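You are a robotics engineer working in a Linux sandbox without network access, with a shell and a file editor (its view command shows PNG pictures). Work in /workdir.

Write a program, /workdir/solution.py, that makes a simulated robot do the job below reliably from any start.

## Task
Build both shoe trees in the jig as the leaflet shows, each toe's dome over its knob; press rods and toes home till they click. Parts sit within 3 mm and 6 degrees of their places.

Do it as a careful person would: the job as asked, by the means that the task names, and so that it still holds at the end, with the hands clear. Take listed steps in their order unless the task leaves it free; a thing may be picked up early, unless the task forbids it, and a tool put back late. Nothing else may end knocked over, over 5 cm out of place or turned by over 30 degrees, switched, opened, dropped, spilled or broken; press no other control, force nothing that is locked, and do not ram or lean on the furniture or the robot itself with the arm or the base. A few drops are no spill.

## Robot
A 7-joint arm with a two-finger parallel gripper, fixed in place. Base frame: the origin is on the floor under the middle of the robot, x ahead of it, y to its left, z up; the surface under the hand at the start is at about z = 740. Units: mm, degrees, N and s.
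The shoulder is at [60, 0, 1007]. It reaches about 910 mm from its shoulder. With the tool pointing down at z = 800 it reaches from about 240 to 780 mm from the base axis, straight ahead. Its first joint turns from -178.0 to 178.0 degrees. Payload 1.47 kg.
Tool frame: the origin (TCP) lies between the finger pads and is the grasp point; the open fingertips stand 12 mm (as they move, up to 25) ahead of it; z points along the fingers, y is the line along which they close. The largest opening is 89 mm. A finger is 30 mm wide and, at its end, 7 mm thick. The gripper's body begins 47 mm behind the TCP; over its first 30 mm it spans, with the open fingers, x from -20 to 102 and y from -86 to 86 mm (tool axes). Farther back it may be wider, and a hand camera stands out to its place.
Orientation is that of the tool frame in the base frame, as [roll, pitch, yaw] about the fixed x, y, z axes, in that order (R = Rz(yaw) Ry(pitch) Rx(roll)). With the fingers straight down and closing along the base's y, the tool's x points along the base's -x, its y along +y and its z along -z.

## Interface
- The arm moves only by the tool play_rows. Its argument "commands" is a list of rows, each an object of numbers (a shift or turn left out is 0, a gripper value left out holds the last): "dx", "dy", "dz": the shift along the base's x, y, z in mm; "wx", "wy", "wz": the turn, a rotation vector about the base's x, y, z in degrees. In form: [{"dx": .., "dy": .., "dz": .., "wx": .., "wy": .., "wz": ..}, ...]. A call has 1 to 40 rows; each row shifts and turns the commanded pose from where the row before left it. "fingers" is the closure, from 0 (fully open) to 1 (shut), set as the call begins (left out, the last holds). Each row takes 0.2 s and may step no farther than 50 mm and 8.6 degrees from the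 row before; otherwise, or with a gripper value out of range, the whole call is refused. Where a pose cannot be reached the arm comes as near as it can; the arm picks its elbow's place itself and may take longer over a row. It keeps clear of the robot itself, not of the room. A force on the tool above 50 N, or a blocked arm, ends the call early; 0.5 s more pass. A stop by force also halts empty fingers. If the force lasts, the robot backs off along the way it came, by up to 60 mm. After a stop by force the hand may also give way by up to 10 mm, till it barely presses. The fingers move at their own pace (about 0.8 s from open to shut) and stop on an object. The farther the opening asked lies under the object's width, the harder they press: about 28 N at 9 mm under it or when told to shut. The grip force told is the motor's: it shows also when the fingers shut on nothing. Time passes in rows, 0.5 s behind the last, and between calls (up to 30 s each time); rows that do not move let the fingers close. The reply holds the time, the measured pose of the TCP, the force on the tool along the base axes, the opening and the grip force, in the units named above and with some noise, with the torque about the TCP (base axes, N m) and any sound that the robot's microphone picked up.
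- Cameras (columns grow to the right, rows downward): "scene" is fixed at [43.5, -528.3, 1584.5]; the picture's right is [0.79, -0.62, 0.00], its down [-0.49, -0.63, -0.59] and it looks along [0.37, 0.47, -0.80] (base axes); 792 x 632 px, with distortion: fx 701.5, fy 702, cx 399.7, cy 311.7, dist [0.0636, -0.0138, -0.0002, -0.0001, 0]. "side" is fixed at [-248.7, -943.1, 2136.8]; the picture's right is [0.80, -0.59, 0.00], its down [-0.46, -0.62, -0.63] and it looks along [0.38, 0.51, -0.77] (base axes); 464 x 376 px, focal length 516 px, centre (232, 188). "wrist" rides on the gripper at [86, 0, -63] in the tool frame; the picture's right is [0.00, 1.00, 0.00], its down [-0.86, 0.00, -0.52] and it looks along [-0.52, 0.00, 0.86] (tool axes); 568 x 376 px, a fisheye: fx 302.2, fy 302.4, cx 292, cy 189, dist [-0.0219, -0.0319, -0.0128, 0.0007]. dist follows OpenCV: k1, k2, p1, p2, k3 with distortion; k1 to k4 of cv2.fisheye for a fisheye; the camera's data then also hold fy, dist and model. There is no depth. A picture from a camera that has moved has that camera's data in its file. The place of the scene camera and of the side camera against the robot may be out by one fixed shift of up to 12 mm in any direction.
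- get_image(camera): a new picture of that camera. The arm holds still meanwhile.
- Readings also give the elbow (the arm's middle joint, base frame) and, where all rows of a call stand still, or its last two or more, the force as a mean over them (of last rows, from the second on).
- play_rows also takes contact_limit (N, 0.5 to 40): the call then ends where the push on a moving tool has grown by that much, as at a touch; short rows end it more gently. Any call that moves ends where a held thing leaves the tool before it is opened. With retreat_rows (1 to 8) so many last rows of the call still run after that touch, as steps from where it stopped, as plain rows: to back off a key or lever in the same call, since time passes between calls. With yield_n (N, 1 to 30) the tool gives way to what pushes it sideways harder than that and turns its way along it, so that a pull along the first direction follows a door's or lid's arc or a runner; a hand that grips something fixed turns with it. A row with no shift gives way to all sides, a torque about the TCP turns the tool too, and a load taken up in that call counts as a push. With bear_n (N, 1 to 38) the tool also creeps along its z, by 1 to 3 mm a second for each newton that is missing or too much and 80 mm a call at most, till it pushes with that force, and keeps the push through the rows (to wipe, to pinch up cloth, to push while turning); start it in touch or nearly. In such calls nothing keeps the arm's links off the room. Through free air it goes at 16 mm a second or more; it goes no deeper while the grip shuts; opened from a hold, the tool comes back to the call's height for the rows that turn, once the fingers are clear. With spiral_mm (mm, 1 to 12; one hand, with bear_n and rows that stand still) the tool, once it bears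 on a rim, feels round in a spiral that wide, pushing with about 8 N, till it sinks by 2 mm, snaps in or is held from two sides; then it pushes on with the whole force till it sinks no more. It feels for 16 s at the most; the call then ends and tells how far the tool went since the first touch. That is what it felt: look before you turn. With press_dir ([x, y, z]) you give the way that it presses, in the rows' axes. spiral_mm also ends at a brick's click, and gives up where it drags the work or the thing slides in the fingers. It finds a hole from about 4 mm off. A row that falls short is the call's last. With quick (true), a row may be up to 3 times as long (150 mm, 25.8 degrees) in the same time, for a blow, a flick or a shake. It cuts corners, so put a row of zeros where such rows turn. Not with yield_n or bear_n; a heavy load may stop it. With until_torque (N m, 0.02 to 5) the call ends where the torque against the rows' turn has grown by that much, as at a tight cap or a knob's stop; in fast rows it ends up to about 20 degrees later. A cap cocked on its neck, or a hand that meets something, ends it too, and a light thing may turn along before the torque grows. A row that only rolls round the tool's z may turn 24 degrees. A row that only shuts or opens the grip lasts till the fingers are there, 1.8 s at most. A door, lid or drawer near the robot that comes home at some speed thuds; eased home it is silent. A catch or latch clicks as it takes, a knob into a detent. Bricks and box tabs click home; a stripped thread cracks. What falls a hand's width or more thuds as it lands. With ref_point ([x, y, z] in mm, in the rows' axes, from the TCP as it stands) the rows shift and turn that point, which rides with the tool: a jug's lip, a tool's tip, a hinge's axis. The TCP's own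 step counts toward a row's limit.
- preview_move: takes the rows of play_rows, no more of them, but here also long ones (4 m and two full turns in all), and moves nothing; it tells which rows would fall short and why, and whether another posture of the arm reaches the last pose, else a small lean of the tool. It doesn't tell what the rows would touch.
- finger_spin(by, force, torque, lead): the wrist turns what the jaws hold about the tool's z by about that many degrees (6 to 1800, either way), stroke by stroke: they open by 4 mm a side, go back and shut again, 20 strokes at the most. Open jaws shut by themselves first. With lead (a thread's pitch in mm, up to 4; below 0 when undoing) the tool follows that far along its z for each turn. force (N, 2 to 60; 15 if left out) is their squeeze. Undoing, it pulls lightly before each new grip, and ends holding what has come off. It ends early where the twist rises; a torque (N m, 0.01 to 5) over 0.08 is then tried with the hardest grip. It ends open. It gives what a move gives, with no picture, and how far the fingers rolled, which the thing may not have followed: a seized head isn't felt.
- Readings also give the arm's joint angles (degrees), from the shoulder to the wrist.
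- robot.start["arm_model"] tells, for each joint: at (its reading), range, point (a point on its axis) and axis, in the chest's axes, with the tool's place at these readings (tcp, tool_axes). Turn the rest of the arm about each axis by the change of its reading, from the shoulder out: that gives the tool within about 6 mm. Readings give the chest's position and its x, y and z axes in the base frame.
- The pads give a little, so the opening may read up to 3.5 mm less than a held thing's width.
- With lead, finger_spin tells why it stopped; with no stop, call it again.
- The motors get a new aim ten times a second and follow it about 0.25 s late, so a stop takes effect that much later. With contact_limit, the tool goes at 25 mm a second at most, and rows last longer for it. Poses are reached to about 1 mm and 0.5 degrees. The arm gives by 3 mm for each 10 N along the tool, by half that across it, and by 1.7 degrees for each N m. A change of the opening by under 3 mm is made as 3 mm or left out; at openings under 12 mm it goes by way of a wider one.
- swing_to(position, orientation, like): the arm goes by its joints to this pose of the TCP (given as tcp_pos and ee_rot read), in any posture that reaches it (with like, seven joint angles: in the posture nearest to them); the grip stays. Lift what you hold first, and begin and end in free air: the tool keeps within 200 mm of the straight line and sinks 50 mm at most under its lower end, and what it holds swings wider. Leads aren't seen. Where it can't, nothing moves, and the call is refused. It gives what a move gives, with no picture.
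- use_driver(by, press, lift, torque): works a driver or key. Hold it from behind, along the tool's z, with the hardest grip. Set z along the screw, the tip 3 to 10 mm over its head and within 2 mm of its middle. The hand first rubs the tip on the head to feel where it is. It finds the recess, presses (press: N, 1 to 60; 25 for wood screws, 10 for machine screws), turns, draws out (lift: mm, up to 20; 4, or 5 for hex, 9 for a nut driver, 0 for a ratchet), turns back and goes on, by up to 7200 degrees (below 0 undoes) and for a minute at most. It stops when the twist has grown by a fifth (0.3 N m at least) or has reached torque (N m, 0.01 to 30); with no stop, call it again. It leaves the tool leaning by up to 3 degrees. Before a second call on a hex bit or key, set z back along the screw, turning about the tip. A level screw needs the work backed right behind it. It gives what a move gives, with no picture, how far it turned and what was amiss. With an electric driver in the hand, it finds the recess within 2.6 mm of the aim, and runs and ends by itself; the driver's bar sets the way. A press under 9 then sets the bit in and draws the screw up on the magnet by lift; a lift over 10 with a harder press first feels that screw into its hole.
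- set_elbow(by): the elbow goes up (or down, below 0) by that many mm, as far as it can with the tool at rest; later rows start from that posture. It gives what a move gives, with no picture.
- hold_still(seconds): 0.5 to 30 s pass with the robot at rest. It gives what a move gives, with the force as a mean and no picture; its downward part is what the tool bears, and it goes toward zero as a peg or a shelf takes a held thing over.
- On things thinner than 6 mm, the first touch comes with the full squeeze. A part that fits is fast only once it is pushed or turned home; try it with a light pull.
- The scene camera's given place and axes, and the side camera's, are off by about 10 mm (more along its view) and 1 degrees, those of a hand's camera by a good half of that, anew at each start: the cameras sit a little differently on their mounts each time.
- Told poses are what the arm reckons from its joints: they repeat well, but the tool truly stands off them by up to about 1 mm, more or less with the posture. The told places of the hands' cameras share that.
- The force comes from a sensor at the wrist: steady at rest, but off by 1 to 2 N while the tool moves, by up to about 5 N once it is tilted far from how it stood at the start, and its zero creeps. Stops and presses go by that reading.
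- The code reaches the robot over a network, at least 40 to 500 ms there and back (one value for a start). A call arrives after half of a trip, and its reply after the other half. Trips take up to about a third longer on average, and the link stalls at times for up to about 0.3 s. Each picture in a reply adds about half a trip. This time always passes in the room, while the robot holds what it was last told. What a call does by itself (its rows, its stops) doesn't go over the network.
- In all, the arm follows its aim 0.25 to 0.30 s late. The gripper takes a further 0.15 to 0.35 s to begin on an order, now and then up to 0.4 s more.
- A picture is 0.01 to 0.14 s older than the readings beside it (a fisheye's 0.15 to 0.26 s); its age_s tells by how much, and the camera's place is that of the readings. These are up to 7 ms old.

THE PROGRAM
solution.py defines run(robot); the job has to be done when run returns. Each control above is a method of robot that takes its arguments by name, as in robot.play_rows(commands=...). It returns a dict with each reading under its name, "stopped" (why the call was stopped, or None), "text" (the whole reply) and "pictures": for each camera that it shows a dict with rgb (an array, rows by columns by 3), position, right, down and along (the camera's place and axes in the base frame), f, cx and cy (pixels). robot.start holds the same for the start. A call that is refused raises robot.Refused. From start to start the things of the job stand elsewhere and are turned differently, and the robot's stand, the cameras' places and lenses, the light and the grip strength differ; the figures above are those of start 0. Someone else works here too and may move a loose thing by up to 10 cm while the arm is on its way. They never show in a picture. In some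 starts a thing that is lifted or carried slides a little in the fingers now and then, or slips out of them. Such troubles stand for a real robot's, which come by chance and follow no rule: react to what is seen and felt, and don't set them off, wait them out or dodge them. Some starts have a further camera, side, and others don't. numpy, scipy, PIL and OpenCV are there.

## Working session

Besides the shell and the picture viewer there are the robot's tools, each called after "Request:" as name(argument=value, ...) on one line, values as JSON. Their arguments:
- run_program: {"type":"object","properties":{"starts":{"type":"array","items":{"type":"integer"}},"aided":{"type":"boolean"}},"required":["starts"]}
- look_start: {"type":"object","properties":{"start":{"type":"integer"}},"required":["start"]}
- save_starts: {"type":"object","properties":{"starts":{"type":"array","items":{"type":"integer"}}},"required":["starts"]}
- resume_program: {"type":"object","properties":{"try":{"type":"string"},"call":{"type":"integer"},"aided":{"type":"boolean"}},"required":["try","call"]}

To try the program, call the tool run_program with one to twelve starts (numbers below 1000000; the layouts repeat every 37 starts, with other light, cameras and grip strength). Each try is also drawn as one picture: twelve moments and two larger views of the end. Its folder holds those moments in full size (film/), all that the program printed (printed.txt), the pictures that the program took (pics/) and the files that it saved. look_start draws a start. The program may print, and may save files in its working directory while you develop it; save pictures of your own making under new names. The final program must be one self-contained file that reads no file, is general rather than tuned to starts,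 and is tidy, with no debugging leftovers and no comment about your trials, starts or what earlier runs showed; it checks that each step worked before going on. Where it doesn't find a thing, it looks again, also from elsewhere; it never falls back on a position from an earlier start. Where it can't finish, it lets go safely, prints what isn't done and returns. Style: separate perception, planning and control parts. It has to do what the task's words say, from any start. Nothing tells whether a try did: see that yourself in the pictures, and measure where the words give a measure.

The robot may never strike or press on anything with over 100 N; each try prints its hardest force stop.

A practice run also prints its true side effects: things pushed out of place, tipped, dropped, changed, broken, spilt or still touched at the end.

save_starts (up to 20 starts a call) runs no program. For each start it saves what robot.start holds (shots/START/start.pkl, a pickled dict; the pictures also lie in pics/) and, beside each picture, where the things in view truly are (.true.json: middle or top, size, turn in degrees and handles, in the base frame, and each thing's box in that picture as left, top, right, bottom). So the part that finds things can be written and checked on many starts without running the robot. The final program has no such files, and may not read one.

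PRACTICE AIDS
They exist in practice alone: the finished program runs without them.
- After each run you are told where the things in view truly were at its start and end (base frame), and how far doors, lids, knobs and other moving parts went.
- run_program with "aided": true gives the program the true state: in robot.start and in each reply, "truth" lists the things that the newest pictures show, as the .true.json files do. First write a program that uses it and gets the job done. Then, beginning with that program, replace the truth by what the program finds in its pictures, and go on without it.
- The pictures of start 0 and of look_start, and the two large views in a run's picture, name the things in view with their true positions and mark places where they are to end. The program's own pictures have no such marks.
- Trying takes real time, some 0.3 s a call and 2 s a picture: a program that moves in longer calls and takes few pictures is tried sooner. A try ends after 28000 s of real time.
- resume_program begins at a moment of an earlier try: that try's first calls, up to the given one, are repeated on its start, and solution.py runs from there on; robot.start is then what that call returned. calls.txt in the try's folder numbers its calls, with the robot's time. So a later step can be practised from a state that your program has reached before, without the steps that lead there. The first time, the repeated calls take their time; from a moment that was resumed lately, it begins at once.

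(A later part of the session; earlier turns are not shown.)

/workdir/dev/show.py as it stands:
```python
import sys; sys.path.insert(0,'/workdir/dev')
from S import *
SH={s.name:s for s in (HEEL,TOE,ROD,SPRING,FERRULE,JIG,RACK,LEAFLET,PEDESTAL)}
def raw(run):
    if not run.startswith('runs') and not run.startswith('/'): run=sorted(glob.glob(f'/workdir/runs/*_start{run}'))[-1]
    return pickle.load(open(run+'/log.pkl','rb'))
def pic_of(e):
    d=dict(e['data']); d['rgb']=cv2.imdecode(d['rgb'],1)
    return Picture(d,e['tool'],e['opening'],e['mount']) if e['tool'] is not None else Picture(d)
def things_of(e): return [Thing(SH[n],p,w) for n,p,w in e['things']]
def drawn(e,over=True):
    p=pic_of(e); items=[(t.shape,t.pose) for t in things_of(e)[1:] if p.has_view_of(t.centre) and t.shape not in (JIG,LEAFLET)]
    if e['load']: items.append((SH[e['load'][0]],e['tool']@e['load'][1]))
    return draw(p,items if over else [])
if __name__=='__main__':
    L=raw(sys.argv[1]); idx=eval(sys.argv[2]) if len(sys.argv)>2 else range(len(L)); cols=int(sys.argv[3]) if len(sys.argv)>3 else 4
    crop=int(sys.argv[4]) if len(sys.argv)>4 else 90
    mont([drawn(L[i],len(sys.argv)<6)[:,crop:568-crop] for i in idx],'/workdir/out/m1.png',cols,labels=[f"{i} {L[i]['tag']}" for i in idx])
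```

Request:
run_program(starts=[232,233,234,235,236,237,238,239,240,241,242,243], aided=false)

```text
start 232: the program ran to its end; ended at 840 s after 430 calls; force stops 0; side effects: none; picture: runs/039_start232/film.png
truly, at the start (base frame, mm): heel block middle [619.0, 440.0, 775.0], turned -23.0 degrees; coil spring middle [567.0, 77.0, 790.0], turned 169.0 degrees; spring ferrule middle [404.0, 304.0, 746.0], turned 32.0 degrees; coil spring middle [606.0, 69.0, 790.0], turned 169.0 degrees; spring ferrule middle [733.0, 297.0, 746.0], turned 77.0 degrees; heel block middle [324.0, 442.0, 775.0], turned 123.0 degrees; coil spring middle [645.0, 62.0, 790.0], turned 169.0 degrees; spring ferrule middle [778.0, 188.0, 746.0], turned -76.0 degrees; coil spring middle [684.0, 54.0, 790.0], turned 169.0 degrees; spring ferrule middle [726.0, -16.0, 746.0], turned -40.0 degrees; brass rod middle [576.0, 124.0, 799.0], turned 169.0 degrees; brass rod middle [616.0, 117.0, 799.0], turned 169.0 degrees; toe block middle [178.0, 528.0, 755.0], turned -114.0 degrees; brass rod middle [655.0, 109.0, 799.0], turned 169.0 degrees; brass rod middle [694.0, 101.0, 799.0], turned 169.0 degrees; toe block middle [383.0, 604.0, 755.0], turned -1.0 degrees
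truly, at the end (base frame, mm): heel block middle [542.0, 295.0, 791.0], turned -45.0 degrees; coil spring middle [539.0, 311.0, 848.0], turned -1.0 degrees; spring ferrule middle [559.0, 292.0, 877.0], turned -164.0 degrees; coil spring middle [453.0, 396.0, 848.0], turned 14.0 degrees; heel block middle [436.0, 400.0, 791.0], turned -44.0 degrees; coil spring middle [432.0, 416.0, 848.0], turned 61.0 degrees; coil spring middle [558.0, 291.0, 848.0], turned -17.0 degrees; brass rod middle [538.0, 311.0, 855.0], turned 46.0 degrees; brass rod middle [558.0, 291.0, 855.0], turned 31.0 degrees; toe block middle [441.0, 405.0, 946.0], turned -45.0 degrees; brass rod middle [453.0, 397.0, 855.0], turned 76.0 degrees; brass rod middle [432.0, 416.0, 855.0], turned 58.0 degrees; toe block middle [547.0, 299.0, 946.0], turned -45.0 degrees; shoe tree jig middle [495.0, 354.0, 765.0], turned -45.0 degrees
Both shoe trees are built.

start 233: the program ran to its end; ended at 865 s after 405 calls; force stops 0; side effects: none; picture: runs/039_start233/film.png
truly, at the start (base frame, mm): heel block middle [313.0, 381.0, 775.0], turned -129.0 degrees; coil spring middle [430.0, -353.0, 790.0], turned 119.0 degrees; spring ferrule middle [334.0, -89.0, 746.0], turned -53.0 degrees; coil spring middle [450.0, -388.0, 790.0], turned 119.0 degrees; spring ferrule middle [337.0, -400.0, 746.0], turned 43.0 degrees; heel block middle [601.0, 76.0, 775.0], turned 165.0 degrees; coil spring middle [469.0, -423.0, 790.0], turned 119.0 degrees; spring ferrule middle [281.0, -187.0, 746.0], turned 23.0 degrees; coil spring middle [489.0, -458.0, 790.0], turned 119.0 degrees; spring ferrule middle [355.0, -190.0, 746.0], turned -164.0 degrees; brass rod middle [472.0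, -330.0, 799.0], turned 119.0 degrees; brass rod middle [492.0, -365.0, 799.0], turned 119.0 degrees; toe block middle [409.0, 161.0, 755.0], turned 38.0 degrees; brass rod middle [511.0, -400.0, 799.0], turned 119.0 degrees; brass rod middle [531.0, -435.0, 799.0], turned 119.0 degrees; toe block middle [444.0, 349.0, 755.0], turned 162.0 degrees
truly, at the end (base frame, mm): heel block middle [440.0, -175.0, 791.0], turned -88.0 degrees; coil spring middle [450.0, -10.0, 848.0], turned 15.0 degrees; spring ferrule middle [450.0, -11.0, 877.0], turned -173.0 degrees; coil spring middle [450.0, -38.0, 848.0], turned -80.0 degrees; heel block middle [441.0, -24.0, 791.0], turned -90.0 degrees; coil spring middle [449.0, -161.0, 848.0], turned -77.0 degrees; coil spring middle [450.0, -189.0, 848.0], turned -59.0 degrees; brass rod middle [450.0, -10.0, 855.0], turned 1.0 degrees; toe block middle [448.0, -24.0, 946.0], turned -89.0 degrees; toe block middle [447.0, -175.0, 946.0], turned -89.0 degrees; shoe tree jig middle [450.0, -100.0, 765.0], turned -90.0 degrees
Both shoe trees are built.

start 234: the program ran to its end; ended at 917 s after 446 calls; force stops 0; side effects: none; picture: runs/039_start234/film.png
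truly, at the start (base frame, mm): heel block middle [263.0, 679.0, 775.0], turned 176.0 degrees; coil spring middle [550.0, 274.0, 790.0], turned 131.0 degrees; spring ferrule middle [493.0, 525.0, 746.0], turned -7.0 degrees; coil spring middle [576.0, 244.0, 790.0], turned 131.0 degrees; spring ferrule middle [396.0, 186.0, 746.0], turned -66.0 degrees; heel block middle [220.0, 344.0, 775.0], turned -5.0 degrees; coil spring middle [602.0, 214.0, 790.0], turned 131.0 degrees; spring ferrule middle [587.0, 140.0, 746.0], turned -178.0 degrees; coil spring middle [629.0, 184.0, 790.0], turned 131.0 degrees; spring ferrule middle [737.0, 189.0, 746.0], turned -25.0 degrees; brass rod middle [586.0, 306.0, 799.0], turned 131.0 degrees; brass rod middle [612.0, 275.0, 799.0], turned 131.0 degrees; toe block middle [-20.0, 693.0, 755.0], turned -53.0 degrees; brass rod middle [638.0, 245.0, 799.0], turned 131.0 degrees; brass rod middle [665.0, 215.0, 799.0], turned 131.0 degrees; toe block middle [115.0, 538.0, 755.0], turned 117.0 degrees
truly, at the end (base frame, mm): heel block middle [295.0, 470.0, 791.0], turned -43.0 degrees; coil spring middle [397.0, 382.0, 848.0], turned -3.0 degrees; coil spring middle [417.0, 361.0, 848.0], turned 14.0 degrees; heel block middle [401.0, 365.0, 791.0], turned -45.0 degrees; coil spring middle [291.0, 487.0, 848.0], turned -14.0 degrees; spring ferrule middle [312.0, 467.0, 877.0], turned -115.0 degrees; coil spring middle [312.0, 467.0, 848.0], turned 165.0 degrees; brass rod middle [291.0, 487.0, 855.0], turned -14.0 degrees; brass rod middle [397.0, 382.0, 855.0], turned -15.0 degrees; toe block middle [299.0, 475.0, 946.0], turned -44.0 degrees; brass rod middle [417.0, 362.0, 855.0], turned 165.0 degrees; brass rod middle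 [311.0, 467.0, 855.0], turned -28.0 degrees; toe block middle [405.0, 370.0, 946.0], turned -45.0 degrees; shoe tree jig middle [354.0, 424.0, 765.0], turned -45.0 degrees
Both shoe trees are built.

start 235: the program ran to its end; ended at 951 s after 493 calls; force stops 0; side effects: none; picture: runs/039_start235/film.png
truly, at the start (base frame, mm): heel block middle [268.0, 689.0, 775.0], turned 118.0 degrees; coil spring middle [583.0, 156.0, 790.0], turned 144.0 degrees; spring ferrule middle [252.0, 332.0, 746.0], turned 30.0 degrees; coil spring middle [615.0, 132.0, 790.0], turned 144.0 degrees; spring ferrule middle [576.0, 77.0, 746.0], turned 46.0 degrees; heel block middle [87.0, 559.0, 775.0], turned 177.0 degrees; coil spring middle [648.0, 108.0, 790.0], turned 144.0 degrees; spring ferrule middle [627.0, 470.0, 746.0], turned -112.0 degrees; coil spring middle [680.0, 85.0, 790.0], turned 144.0 degrees; spring ferrule middle [326.0, 263.0, 746.0], turned -161.0 degrees; brass rod middle [611.0, 194.0, 799.0], turned 144.0 degrees; brass rod middle [644.0, 171.0, 799.0], turned 144.0 degrees; toe block middle [371.0, 619.0, 755.0], turned -116.0 degrees; brass rod middle [676.0, 147.0, 799.0], turned 144.0 degrees; brass rod middle [708.0, 124.0, 799.0], turned 144.0 degrees; toe block middle [244.0, 477.0, 755.0], turned 109.0 degrees
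truly, at the end (base frame, mm): heel block middle [505.0, 330.0, 791.0], turned -45.0 degrees; coil spring middle [417.0, 432.0, 848.0], turned 149.0 degrees; coil spring middle [396.0, 451.0, 848.0], turned 180.0 degrees; heel block middle [400.0, 435.0, 791.0], turned -45.0 degrees; coil spring middle [522.0, 326.0, 848.0], turned -10.0 degrees; coil spring middle [502.0, 346.0, 848.0], turned 8.0 degrees; brass rod middle [502.0, 346.0, 855.0], turned 179.0 degrees; brass rod middle [416.0, 432.0, 855.0], turned -30.0 degrees; toe block middle [510.0, 334.0, 946.0], turned -48.0 degrees; brass rod middle [522.0, 326.0, 855.0], turned -45.0 degrees; brass rod middle [396.0, 451.0, 855.0], turned 16.0 degrees; toe block middle [405.0, 440.0, 946.0], turned -45.0 degrees; shoe tree jig middle [460.0, 389.0, 765.0], turned -45.0 degrees
Trouble with a ferrule: it slipped in the fingers.
Both shoe trees are built.

start 236: the program ran to its end; ended at 961 s after 465 calls; force stops 0; side effects: none; picture: runs/039_start236/film.png
truly, at the start (base frame, mm): heel block middle [71.0, 793.0, 775.0], turned 176.0 degrees; coil spring middle [489.0, 281.0, 790.0], turned 142.0 degrees; spring ferrule middle [373.0, 198.0, 746.0], turned -42.0 degrees; coil spring middle [521.0, 256.0, 790.0], turned 142.0 degrees; spring ferrule middle [631.0, 310.0, 746.0], turned 167.0 degrees; heel block middle [6.0, 618.0, 775.0], turned 93.0 degrees; coil spring middle [552.0, 232.0, 790.0], turned 142.0 degrees; spring ferrule middle [284.0, 276.0, 746.0], turned 130.0 degrees; coil spring middle [584.0, 207.0, 790.0], turned 142.0 degrees; spring ferrule middle [377.0, 244.0, 746.0], turned -130.0 degrees; brass rod middle [519.0, 319.0, 799.0], turned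 142.0 degrees; brass rod middle [551.0, 294.0, 799.0], turned 142.0 degrees; toe block middle [146.0, 542.0, 755.0], turned 85.0 degrees; brass rod middle [582.0, 269.0, 799.0], turned 142.0 degrees; brass rod middle [613.0, 244.0, 799.0], turned 142.0 degrees; toe block middle [266.0, 695.0, 755.0], turned 105.0 degrees
truly, at the end (base frame, mm): heel block middle [295.0, 470.0, 791.0], turned -45.0 degrees; coil spring middle [292.0, 486.0, 848.0], turned -15.0 degrees; spring ferrule middle [398.0, 381.0, 877.0], turned 19.0 degrees; coil spring middle [418.0, 361.0, 848.0], turned -166.0 degrees; heel block middle [401.0, 365.0, 791.0], turned -45.0 degrees; coil spring middle [311.0, 467.0, 848.0], turned -150.0 degrees; spring ferrule middle [291.0, 487.0, 877.0], turned -49.0 degrees; coil spring middle [398.0, 382.0, 848.0], turned 179.0 degrees; spring ferrule middle [417.0, 361.0, 877.0], turned -101.0 degrees; brass rod middle [311.0, 467.0, 855.0], turned 15.0 degrees; brass rod middle [397.0, 381.0, 855.0], turned 0.0 degrees; toe block middle [406.0, 369.0, 946.0], turned -45.0 degrees; brass rod middle [417.0, 361.0, 855.0], turned 15.0 degrees; brass rod middle [291.0, 487.0, 855.0], turned 0.0 degrees; toe block middle [299.0, 475.0, 946.0], turned -45.0 degrees; shoe tree jig middle [354.0, 424.0, 765.0], turned -45.0 degrees
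Trouble with a heel: it is not where it was.
Both shoe trees are built.

start 237: the program ran to its end; ended at 1043 s after 472 calls; force stops 0; side effects: none; picture: runs/039_start237/film.png
truly, at the start (base frame, mm): heel block middle [319.0, 558.0, 775.0], turned 169.0 degrees; coil spring middle [654.0, 228.0, 790.0], turned 132.0 degrees; spring ferrule middle [372.0, 225.0, 746.0], turned 105.0 degrees; coil spring middle [681.0, 199.0, 790.0], turned 132.0 degrees; spring ferrule middle [588.0, 351.0, 746.0], turned -32.0 degrees; heel block middle [248.0, 293.0, 775.0], turned 48.0 degrees; coil spring middle [708.0, 169.0, 790.0], turned 132.0 degrees; spring ferrule middle [505.0, 421.0, 746.0], turned -38.0 degrees; coil spring middle [735.0, 139.0, 790.0], turned 132.0 degrees; spring ferrule middle [468.0, 150.0, 746.0], turned 38.0 degrees; brass rod middle [690.0, 260.0, 799.0], turned 132.0 degrees; brass rod middle [717.0, 231.0, 799.0], turned 132.0 degrees; toe block middle [216.0, 428.0, 755.0], turned -43.0 degrees; brass rod middle [743.0, 201.0, 799.0], turned 132.0 degrees; brass rod middle [770.0, 171.0, 799.0], turned 132.0 degrees; toe block middle [160.0, 637.0, 755.0], turned -129.0 degrees
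truly, at the end (base frame, mm): heel block middle [365.0, 400.0, 791.0], turned -46.0 degrees; coil spring middle [382.0, 396.0, 848.0], turned 179.0 degrees; spring ferrule middle [362.0, 417.0, 877.0], turned 10.0 degrees; coil spring middle [488.0, 292.0, 848.0], turned 131.0 degrees; spring ferrule middle [468.0, 312.0, 877.0], turned -151.0 degrees; heel block middle [471.0, 295.0, 791.0], turned -45.0 degrees; coil spring middle [468.0, 311.0, 848.0], turned 150.0 degrees; spring ferrule middle [488.0, 292.0, 877.0], turned 158.0 degrees; coil spring middle [362.0, 417.0, 848.0], turned -179.0 degrees; spring ferrule middle [381.0, 397.0, 877.0], turned -113.0 degrees; brass rod middle [487.0, 291.0, 855.0], turned 15.0 degrees; brass rod middle [467.0, 311.0, 855.0], turned 136.0 degrees; toe block middle [370.0, 405.0, 946.0], turned -45.0 degrees; brass rod middle [381.0, 396.0, 855.0], turned -136.0 degrees; brass rod middle [362.0, 417.0, 855.0], turned -90.0 degrees; toe block middle [476.0, 300.0, 946.0], turned -45.0 degrees
Trouble with a ferrule: it was not between the fingers.
Both shoe trees are built.

start 238: the program ran to its end; ended at 883 s after 433 calls; force stops 0; side effects: none; picture: runs/039_start238/film.png
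truly, at the start (base frame, mm): heel block middle [280.0, 519.0, 775.0], turned -79.0 degrees; coil spring middle [690.0, 259.0, 790.0], turned 114.0 degrees; spring ferrule middle [572.0, 168.0, 746.0], turned -82.0 degrees; coil spring middle [707.0, 223.0, 790.0], turned 114.0 degrees; spring ferrule middle [440.0, 220.0, 746.0], turned 80.0 degrees; heel block middle [176.0, 636.0, 775.0], turned 142.0 degrees; coil spring middle [724.0, 187.0, 790.0], turned 114.0 degrees; spring ferrule middle [739.0, -25.0, 746.0], turned 99.0 degrees; coil spring middle [740.0, 150.0, 790.0], turned 114.0 degrees; spring ferrule middle [557.0, 39.0, 746.0], turned -93.0 degrees; brass rod middle [734.0, 279.0, 799.0], turned 114.0 degrees; brass rod middle [751.0, 243.0, 799.0], turned 114.0 degrees; toe block middle [267.0, 355.0, 755.0], turned -116.0 degrees; brass rod middle [767.0, 206.0, 799.0], turned 114.0 degrees; brass rod middle [784.0, 170.0, 799.0], turned 114.0 degrees; toe block middle [353.0, 663.0, 755.0], turned -154.0 degrees
truly, at the end (base frame, mm): heel block middle [541.0, 294.0, 791.0], turned -47.0 degrees; coil spring middle [538.0, 311.0, 848.0], turned -17.0 degrees; spring ferrule middle [538.0, 311.0, 877.0], turned -83.0 degrees; coil spring middle [558.0, 291.0, 848.0], turned 130.0 degrees; spring ferrule middle [558.0, 291.0, 877.0], turned -58.0 degrees; heel block middle [435.0, 400.0, 791.0], turned -46.0 degrees; coil spring middle [451.0, 397.0, 848.0], turned 104.0 degrees; coil spring middle [433.0, 417.0, 848.0], turned 164.0 degrees; brass rod middle [557.0, 290.0, 855.0], turned 150.0 degrees; brass rod middle [538.0, 311.0, 855.0], turned 59.0 degrees; toe block middle [546.0, 299.0, 946.0], turned -46.0 degrees; brass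 rod middle [452.0, 397.0, 855.0], turned 164.0 degrees; toe block middle [440.0, 405.0, 946.0], turned -46.0 degrees; shoe tree jig middle [495.0, 354.0, 765.0], turned -45.0 degrees
Both shoe trees are built.

start 239: the program ran to its end; ended at 994 s after 444 calls; force stops 0; side effects: none; picture: runs/039_start239/film.png
truly, at the start (base frame, mm): heel block middle [259.0, 252.0, 775.0], turned -75.0 degrees; coil spring middle [581.0, 255.0, 790.0], turned 129.0 degrees; spring ferrule middle [674.0, 42.0, 746.0], turned 124.0 degrees; coil spring middle [606.0, 224.0, 790.0], turned 129.0 degrees; spring ferrule middle [381.0, 84.0, 746.0], turned 128.0 degrees; heel block middle [316.0, 506.0, 775.0], turned 35.0 degrees; coil spring middle [631.0, 192.0, 790.0], turned 129.0 degrees; spring ferrule middle [522.0, 189.0, 746.0], turned -131.0 degrees; coil spring middle [656.0, 161.0, 790.0], turned 129.0 degrees; spring ferrule middle [350.0, 138.0, 746.0], turned 86.0 degrees; brass rod middle [619.0, 285.0, 799.0], turned 129.0 degrees; brass rod middle [644.0, 254.0, 799.0], turned 129.0 degrees; toe block middle [460.0, 428.0, 755.0], turned -32.0 degrees; brass rod middle [669.0, 222.0, 799.0], turned 129.0 degrees; brass rod middle [694.0, 191.0, 799.0], turned 129.0 degrees; toe block middle [164.0, 441.0, 755.0], turned 89.0 degrees
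truly, at the end (base frame, mm): heel block middle [329.0, 365.0, 791.0], turned -44.0 degrees; coil spring middle [325.0, 381.0, 848.0], turned -36.0 degrees; spring ferrule middle [432.0, 276.0, 877.0], turned 168.0 degrees; coil spring middle [345.0, 362.0, 848.0], turned -33.0 degrees; spring ferrule middle [346.0, 362.0, 877.0], turned -22.0 degrees; heel block middle [436.0, 259.0, 791.0], turned -44.0 degrees; coil spring middle [432.0, 276.0, 848.0], turned -34.0 degrees; spring ferrule middle [452.0, 256.0, 877.0], turned -100.0 degrees; coil spring middle [453.0, 256.0, 848.0], turned -1.0 degrees; spring ferrule middle [325.0, 382.0, 877.0], turned 12.0 degrees; brass rod middle [452.0, 256.0, 855.0], turned 136.0 degrees; brass rod middle [432.0, 275.0, 855.0], turned 1.0 degrees; toe block middle [334.0, 370.0, 946.0], turned -44.0 degrees; brass rod middle [325.0, 381.0, 855.0], turned 1.0 degrees; brass rod middle [345.0, 362.0, 855.0], turned -14.0 degrees; toe block middle [440.0, 264.0, 946.0], turned -44.0 degrees
Both shoe trees are built.

start 240: the program ran to its end; ended at 894 s after 465 calls; force stops 0; side effects: none; picture: runs/039_start240/film.png
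truly, at the start (base frame, mm): heel block middle [440.0, 439.0, 775.0], turned 154.0 degrees; coil spring middle [651.0, 141.0, 790.0], turned 167.0 degrees; spring ferrule middle [305.0, 238.0, 746.0], turned 92.0 degrees; coil spring middle [690.0, 132.0, 790.0], turned 167.0 degrees; spring ferrule middle [327.0, 165.0, 746.0], turned -117.0 degrees; heel block middle [152.0, 616.0, 775.0], turned -150.0 degrees; coil spring middle [729.0, 123.0, 790.0], turned 167.0 degrees; spring ferrule middle [463.0, 27.0, 746.0], turned 161.0 degrees; coil spring middle [768.0, 114.0, 790.0], turned 167.0 degrees; spring ferrule middle [620.0, -87.0, 746.0], turned -18.0 degrees; brass rod middle [662.0, 188.0, 799.0], turned 167.0 degrees; brass rod middle [701.0, 179.0, 799.0], turned 167.0 degrees; toe block middle [197.0, 427.0, 755.0], turned 67.0 degrees; brass rod middle [740.0, 170.0, 799.0], turned 167.0 degrees; brass rod middle [779.0, 161.0, 799.0], turned 167.0 degrees; toe block middle [318.0, 497.0, 755.0], turned -90.0 degrees
truly, at the end (base frame, mm): heel block middle [400.0, 294.0, 791.0], turned -44.0 degrees; coil spring middle [416.0, 291.0, 848.0], turned 47.0 degrees; coil spring middle [523.0, 185.0, 848.0], turned -15.0 degrees; heel block middle [507.0, 188.0, 791.0], turned -45.0 degrees; coil spring middle [504.0, 205.0, 848.0], turned 148.0 degrees; coil spring middle [396.0, 310.0, 848.0], turned -117.0 degrees; spring ferrule middle [503.0, 205.0, 877.0], turned -153.0 degrees; brass rod middle [503.0, 204.0, 855.0], turned 30.0 degrees; brass rod middle [523.0, 185.0, 855.0], turned -150.0 degrees; toe block middle [405.0, 298.0, 946.0], turned -44.0 degrees; brass rod middle [416.0, 290.0, 855.0], turned -110.0 degrees; brass rod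 middle [396.0, 310.0, 855.0], turned 106.0 degrees; toe block middle [512.0, 193.0, 946.0], turned -44.0 degrees; shoe tree jig middle [460.0, 247.0, 765.0], turned -45.0 degrees
Trouble with a toe: it slipped in the fingers.
Both shoe trees are built.

start 241: the program ran to its end; ended at 929 s after 460 calls; force stops 0; side effects: none; picture: runs/039_start241/film.png
truly, at the start (base frame, mm): heel block middle [289.0, 309.0, 775.0], turned 19.0 degrees; coil spring middle [522.0, 151.0, 790.0], turned 147.0 degrees; spring ferrule middle [792.0, 300.0, 746.0], turned 81.0 degrees; coil spring middle [556.0, 129.0, 790.0], turned 147.0 degrees; spring ferrule middle [592.0, 9.0, 746.0], turned -139.0 degrees; heel block middle [183.0, 414.0, 775.0], turned 161.0 degrees; coil spring middle [589.0, 108.0, 790.0], turned 147.0 degrees; spring ferrule middle [618.0, 415.0, 746.0], turned -143.0 degrees; coil spring middle [623.0, 86.0, 790.0], turned 147.0 degrees; spring ferrule middle [737.0, 44.0, 746.0], turned 140.0 degrees; brass rod middle [548.0, 191.0, 799.0], turned 147.0 degrees; brass rod middle [582.0, 170.0, 799.0], turned 147.0 degrees; toe block middle [351.0, 591.0, 755.0], turned 138.0 degrees; brass rod middle [615.0, 148.0, 799.0], turned 147.0 degrees; brass rod middle [649.0, 127.0, 799.0], turned 147.0 degrees; toe block middle [187.0, 598.0, 755.0], turned 40.0 degrees
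truly, at the end (base frame, mm): heel block middle [470.0, 294.0, 791.0], turned -46.0 degrees; coil spring middle [381.0, 398.0, 848.0], turned -166.0 degrees; coil spring middle [361.0, 417.0, 848.0], turned -178.0 degrees; heel block middle [364.0, 400.0, 791.0], turned -45.0 degrees; coil spring middle [468.0, 311.0, 848.0], turned 172.0 degrees; coil spring middle [487.0, 290.0, 848.0], turned 163.0 degrees; brass rod middle [487.0, 290.0, 855.0], turned 15.0 degrees; toe block middle [369.0, 405.0, 946.0], turned -45.0 degrees; toe block middle [475.0, 299.0, 946.0], turned -45.0 degrees; shoe tree jig middle [424.0, 354.0, 765.0], turned -45.0 degrees; rod holder middle [585.0, 139.0, 760.0], turned -33.0 degrees
Trouble with a toe: it did not stay between the fingers.
Both shoe trees are built.

start 242: the program ran to its end; ended at 885 s after 422 calls; force stops 0; side effects: none; picture: runs/039_start242/film.png
truly, at the start (base frame, mm): heel block middle [437.0, 555.0, 775.0], turned -135.0 degrees; coil spring middle [635.0, 334.0, 790.0], turned 108.0 degrees; spring ferrule middle [479.0, 108.0, 746.0], turned 4.0 degrees; coil spring middle [647.0, 295.0, 790.0], turned 108.0 degrees; spring ferrule middle [405.0, 216.0, 746.0], turned 55.0 degrees; heel block middle [56.0, 706.0, 775.0], turned 20.0 degrees; coil spring middle [659.0, 257.0, 790.0], turned 108.0 degrees; spring ferrule middle [264.0, 355.0, 746.0], turned 122.0 degrees; coil spring middle [671.0, 219.0, 790.0], turned 108.0 degrees; spring ferrule middle [508.0, 277.0, 746.0], turned -90.0 degrees; brass rod middle [680.0, 348.0, 799.0], turned 108.0 degrees; brass rod middle [692.0, 310.0, 799.0], turned 108.0 degrees; toe block middle [179.0, 409.0, 755.0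], turned 61.0 degrees; brass rod middle [704.0, 272.0, 799.0], turned 108.0 degrees; brass rod middle [717.0, 234.0, 799.0], turned 108.0 degrees; toe block middle [264.0, 609.0, 755.0], turned 53.0 degrees
truly, at the end (base frame, mm): heel block middle [435.0, 329.0, 791.0], turned -45.0 degrees; coil spring middle [326.0, 453.0, 848.0], turned -44.0 degrees; spring ferrule middle [346.0, 432.0, 877.0], turned 57.0 degrees; coil spring middle [452.0, 326.0, 848.0], turned 122.0 degrees; spring ferrule middle [431.0, 346.0, 877.0], turned -95.0 degrees; heel block middle [329.0, 436.0, 791.0], turned -44.0 degrees; coil spring middle [432.0, 346.0, 848.0], turned -12.0 degrees; spring ferrule middle [452.0, 327.0, 877.0], turned -41.0 degrees; coil spring middle [346.0, 433.0, 848.0], turned -56.0 degrees; brass rod middle [431.0, 346.0, 855.0], turned 44.0 degrees; brass rod middle [451.0, 326.0, 855.0], turned 166.0 degrees; toe block middle [440.0, 334.0, 946.0], turned -44.0 degrees; brass rod middle [326.0, 452.0, 855.0], turned 2.0 degrees; brass rod middle [346.0, 433.0, 855.0], turned 135.0 degrees; toe block middle [334.0, 441.0, 946.0], turned -44.0 degrees; shoe tree jig middle [389.0, 389.0, 765.0], turned -45.0 degrees
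Both shoe trees are built.

start 243: the program ran to its end; ended at 841 s after 446 calls; force stops 0; side effects: none; picture: runs/039_start243/film.png
truly, at the start (base frame, mm): heel block middle [203.0, 394.0, 775.0], turned 10.0 degrees; coil spring middle [668.0, 279.0, 790.0], turned 111.0 degrees; spring ferrule middle [418.0, 222.0, 746.0], turned 77.0 degrees; coil spring middle [683.0, 242.0, 790.0], turned 111.0 degrees; spring ferrule middle [505.0, 188.0, 746.0], turned 73.0 degrees; heel block middle [269.0, 609.0, 775.0], turned 62.0 degrees; coil spring middle [697.0, 204.0, 790.0], turned 111.0 degrees; spring ferrule middle [300.0, 332.0, 746.0], turned 20.0 degrees; coil spring middle [712.0, 167.0, 790.0], turned 111.0 degrees; spring ferrule middle [576.0, 12.0, 746.0], turned 157.0 degrees; brass rod middle [713.0, 296.0, 799.0], turned 111.0 degrees; brass rod middle [727.0, 259.0, 799.0], turned 111.0 degrees; toe block middle [122.0, 533.0, 755.0], turned 38.0 degrees; brass rod middle [742.0, 222.0, 799.0], turned 111.0 degrees; brass rod middle [756.0, 185.0, 799.0], turned 111.0 degrees; toe block middle [479.0, 523.0, 755.0], turned 94.0 degrees
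truly, at the end (base frame, mm): heel block middle [471.0, 293.0, 791.0], turned -42.0 degrees; coil spring middle [467.0, 310.0, 848.0], turned 140.0 degrees; spring ferrule middle [488.0, 290.0, 877.0], turned -174.0 degrees; coil spring middle [361.0, 417.0, 848.0], turned -14.0 degrees; spring ferrule middle [381.0, 398.0, 877.0], turned -87.0 degrees; heel block middle [365.0, 400.0, 791.0], turned -43.0 degrees; coil spring middle [382.0, 398.0, 848.0], turned 149.0 degrees; spring ferrule middle [467.0, 310.0, 877.0], turned -111.0 degrees; coil spring middle [488.0, 290.0, 848.0], turned -28.0 degrees; spring ferrule middle [361.0, 416.0, 877.0], turned 9.0 degrees; brass rod middle [488.0, 291.0, 855.0], turned -164.0 degrees; brass rod middle [467.0, 310.0, 855.0], turned 62.0 degrees; toe block middle [476.0, 298.0, 946.0], turned -43.0 degrees; brass rod middle [381.0, 397.0, 855.0], turned -178.0 degrees; brass rod middle [361.0, 416.0, 855.0], turned 17.0 degrees; toe block middle [369.0, 405.0, 946.0], turned -44.0 degrees
Both shoe trees are built.
```

View /workdir/runs/039_start240/film.png

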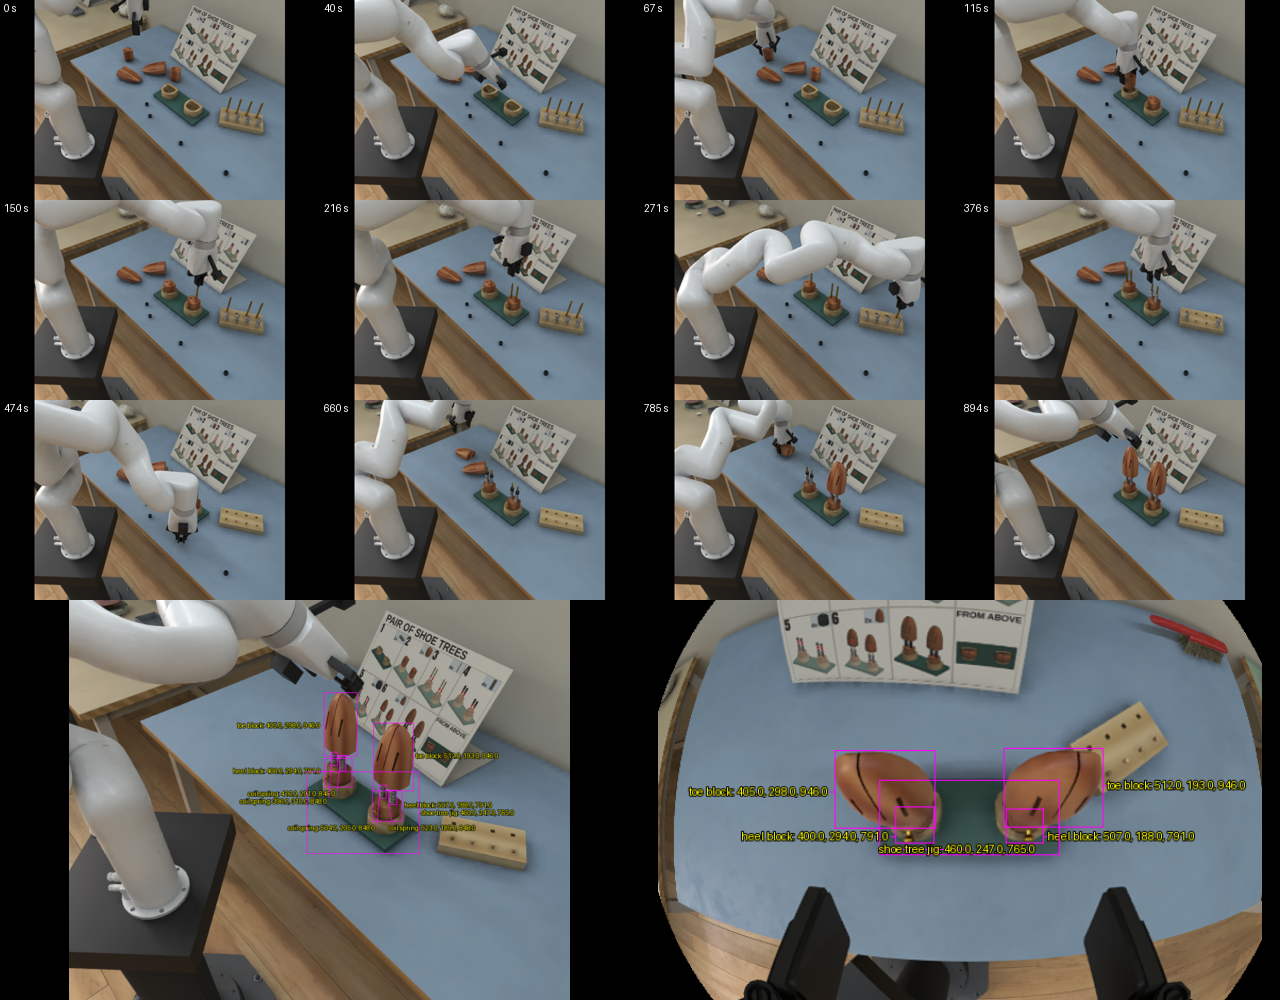

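```bash
cd /workdir && cat dev/audit.py && python3 dev/audit.py 039 2>&1 | tail -40
```

```text
# where the program's picture of the table differs from the truth, and what else happened in each run
import sys,re; sys.path.insert(0,'/workdir/dev')
from show import *
NM={'heel block':'heel','toe block':'toe','brass rod':'rod','coil spring':'spring','spring ferrule':'ferrule','rod holder':'rack'}
for run in sys.argv[1:]:
    L=raw(run); out=[]; told=set(); final={}
    for i,e in enumerate(L):
        tr=e['truth']; T=(tr['things'] if isinstance(tr,dict) else tr) or []
        if i<11: continue
        K=things_of(e)
        for t in T:
            n=NM.get(t['name'])
            if not n or n=='rack': continue
            c=np.array(t['centre'])
            if e['load'] and e['load'][0]==n and distance(apply(e['tool']@e['load'][1],SH[n].centre),c)<25: continue
            if e['tag'].startswith('take') and distance(e['tool'][:3,3],c)<60: continue
            ks=[k for k in K if k.shape.name==n]
            if not ks: continue
            k=min(ks,key=lambda k:distance(k.centre,c)); d=distance(k.centre,c); dt=abs(angle_between(k.pose[:3,2],Z)-t.get('tilt',0)); dt=min(dt,abs(180-dt)) if k.shape.round else dt
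            if k.where=='built in': bad=distance(k.centre[:2],c[:2])>(9.5 if n=="heel" else 4) or dt>2.5 and n!='ferrule' or abs(k.centre[2]-c[2])>5
            else: bad=d>9 or dt>8
            key=(n,tuple((c/8).round()))
            if bad and key not in told: told.add(key); out.append(f"   #{i} t={e['t']:.0f} {n} true {c} tilt {t.get('tilt')} vs {k.where} d={d:.0f} {e['tag'][:22]}")
    tr=open(sorted(glob.glob(f'/workdir/runs/*_start{run}'))[-1]+'/trace.txt').read().splitlines() if not run.startswith('runs') else open(run+'/trace.txt').read().splitlines()
    n_ins=sum('inspect<insert' in l for l in tr)//2
    odd=[l[:150] for l in tr if '##' in l or 'blocked' in l or 'its limit' in l or 'swing False' in l or ' drag ' in l or 'fell short' in l or 'travel<' in l and 'left the tool' not in l]
    print(run,'insert looks',n_ins,'put_downs',sum(' put_down [' in l for l in tr)); print('\n'.join(out[:8]+['   '+l for l in odd if 'Both' not in l]))
Traceback (most recent call last):
  File "/workdir/dev/audit.py", line 6, in <module>
    L=raw(run); out=[]; told=set(); final={}
  File "/workdir/dev/show.py", line 5, in raw
    if not run.startswith('runs') and not run.startswith('/'): run=sorted(glob.glob(f'/workdir/runs/*_start{run}'))[-1]
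                                                                   ~~~~~~~~~~~~~~~~~~~~~~~~~~~~~~~~~~~~~~~~~~~~~~~~^^^^
IndexError: list index out of range
```

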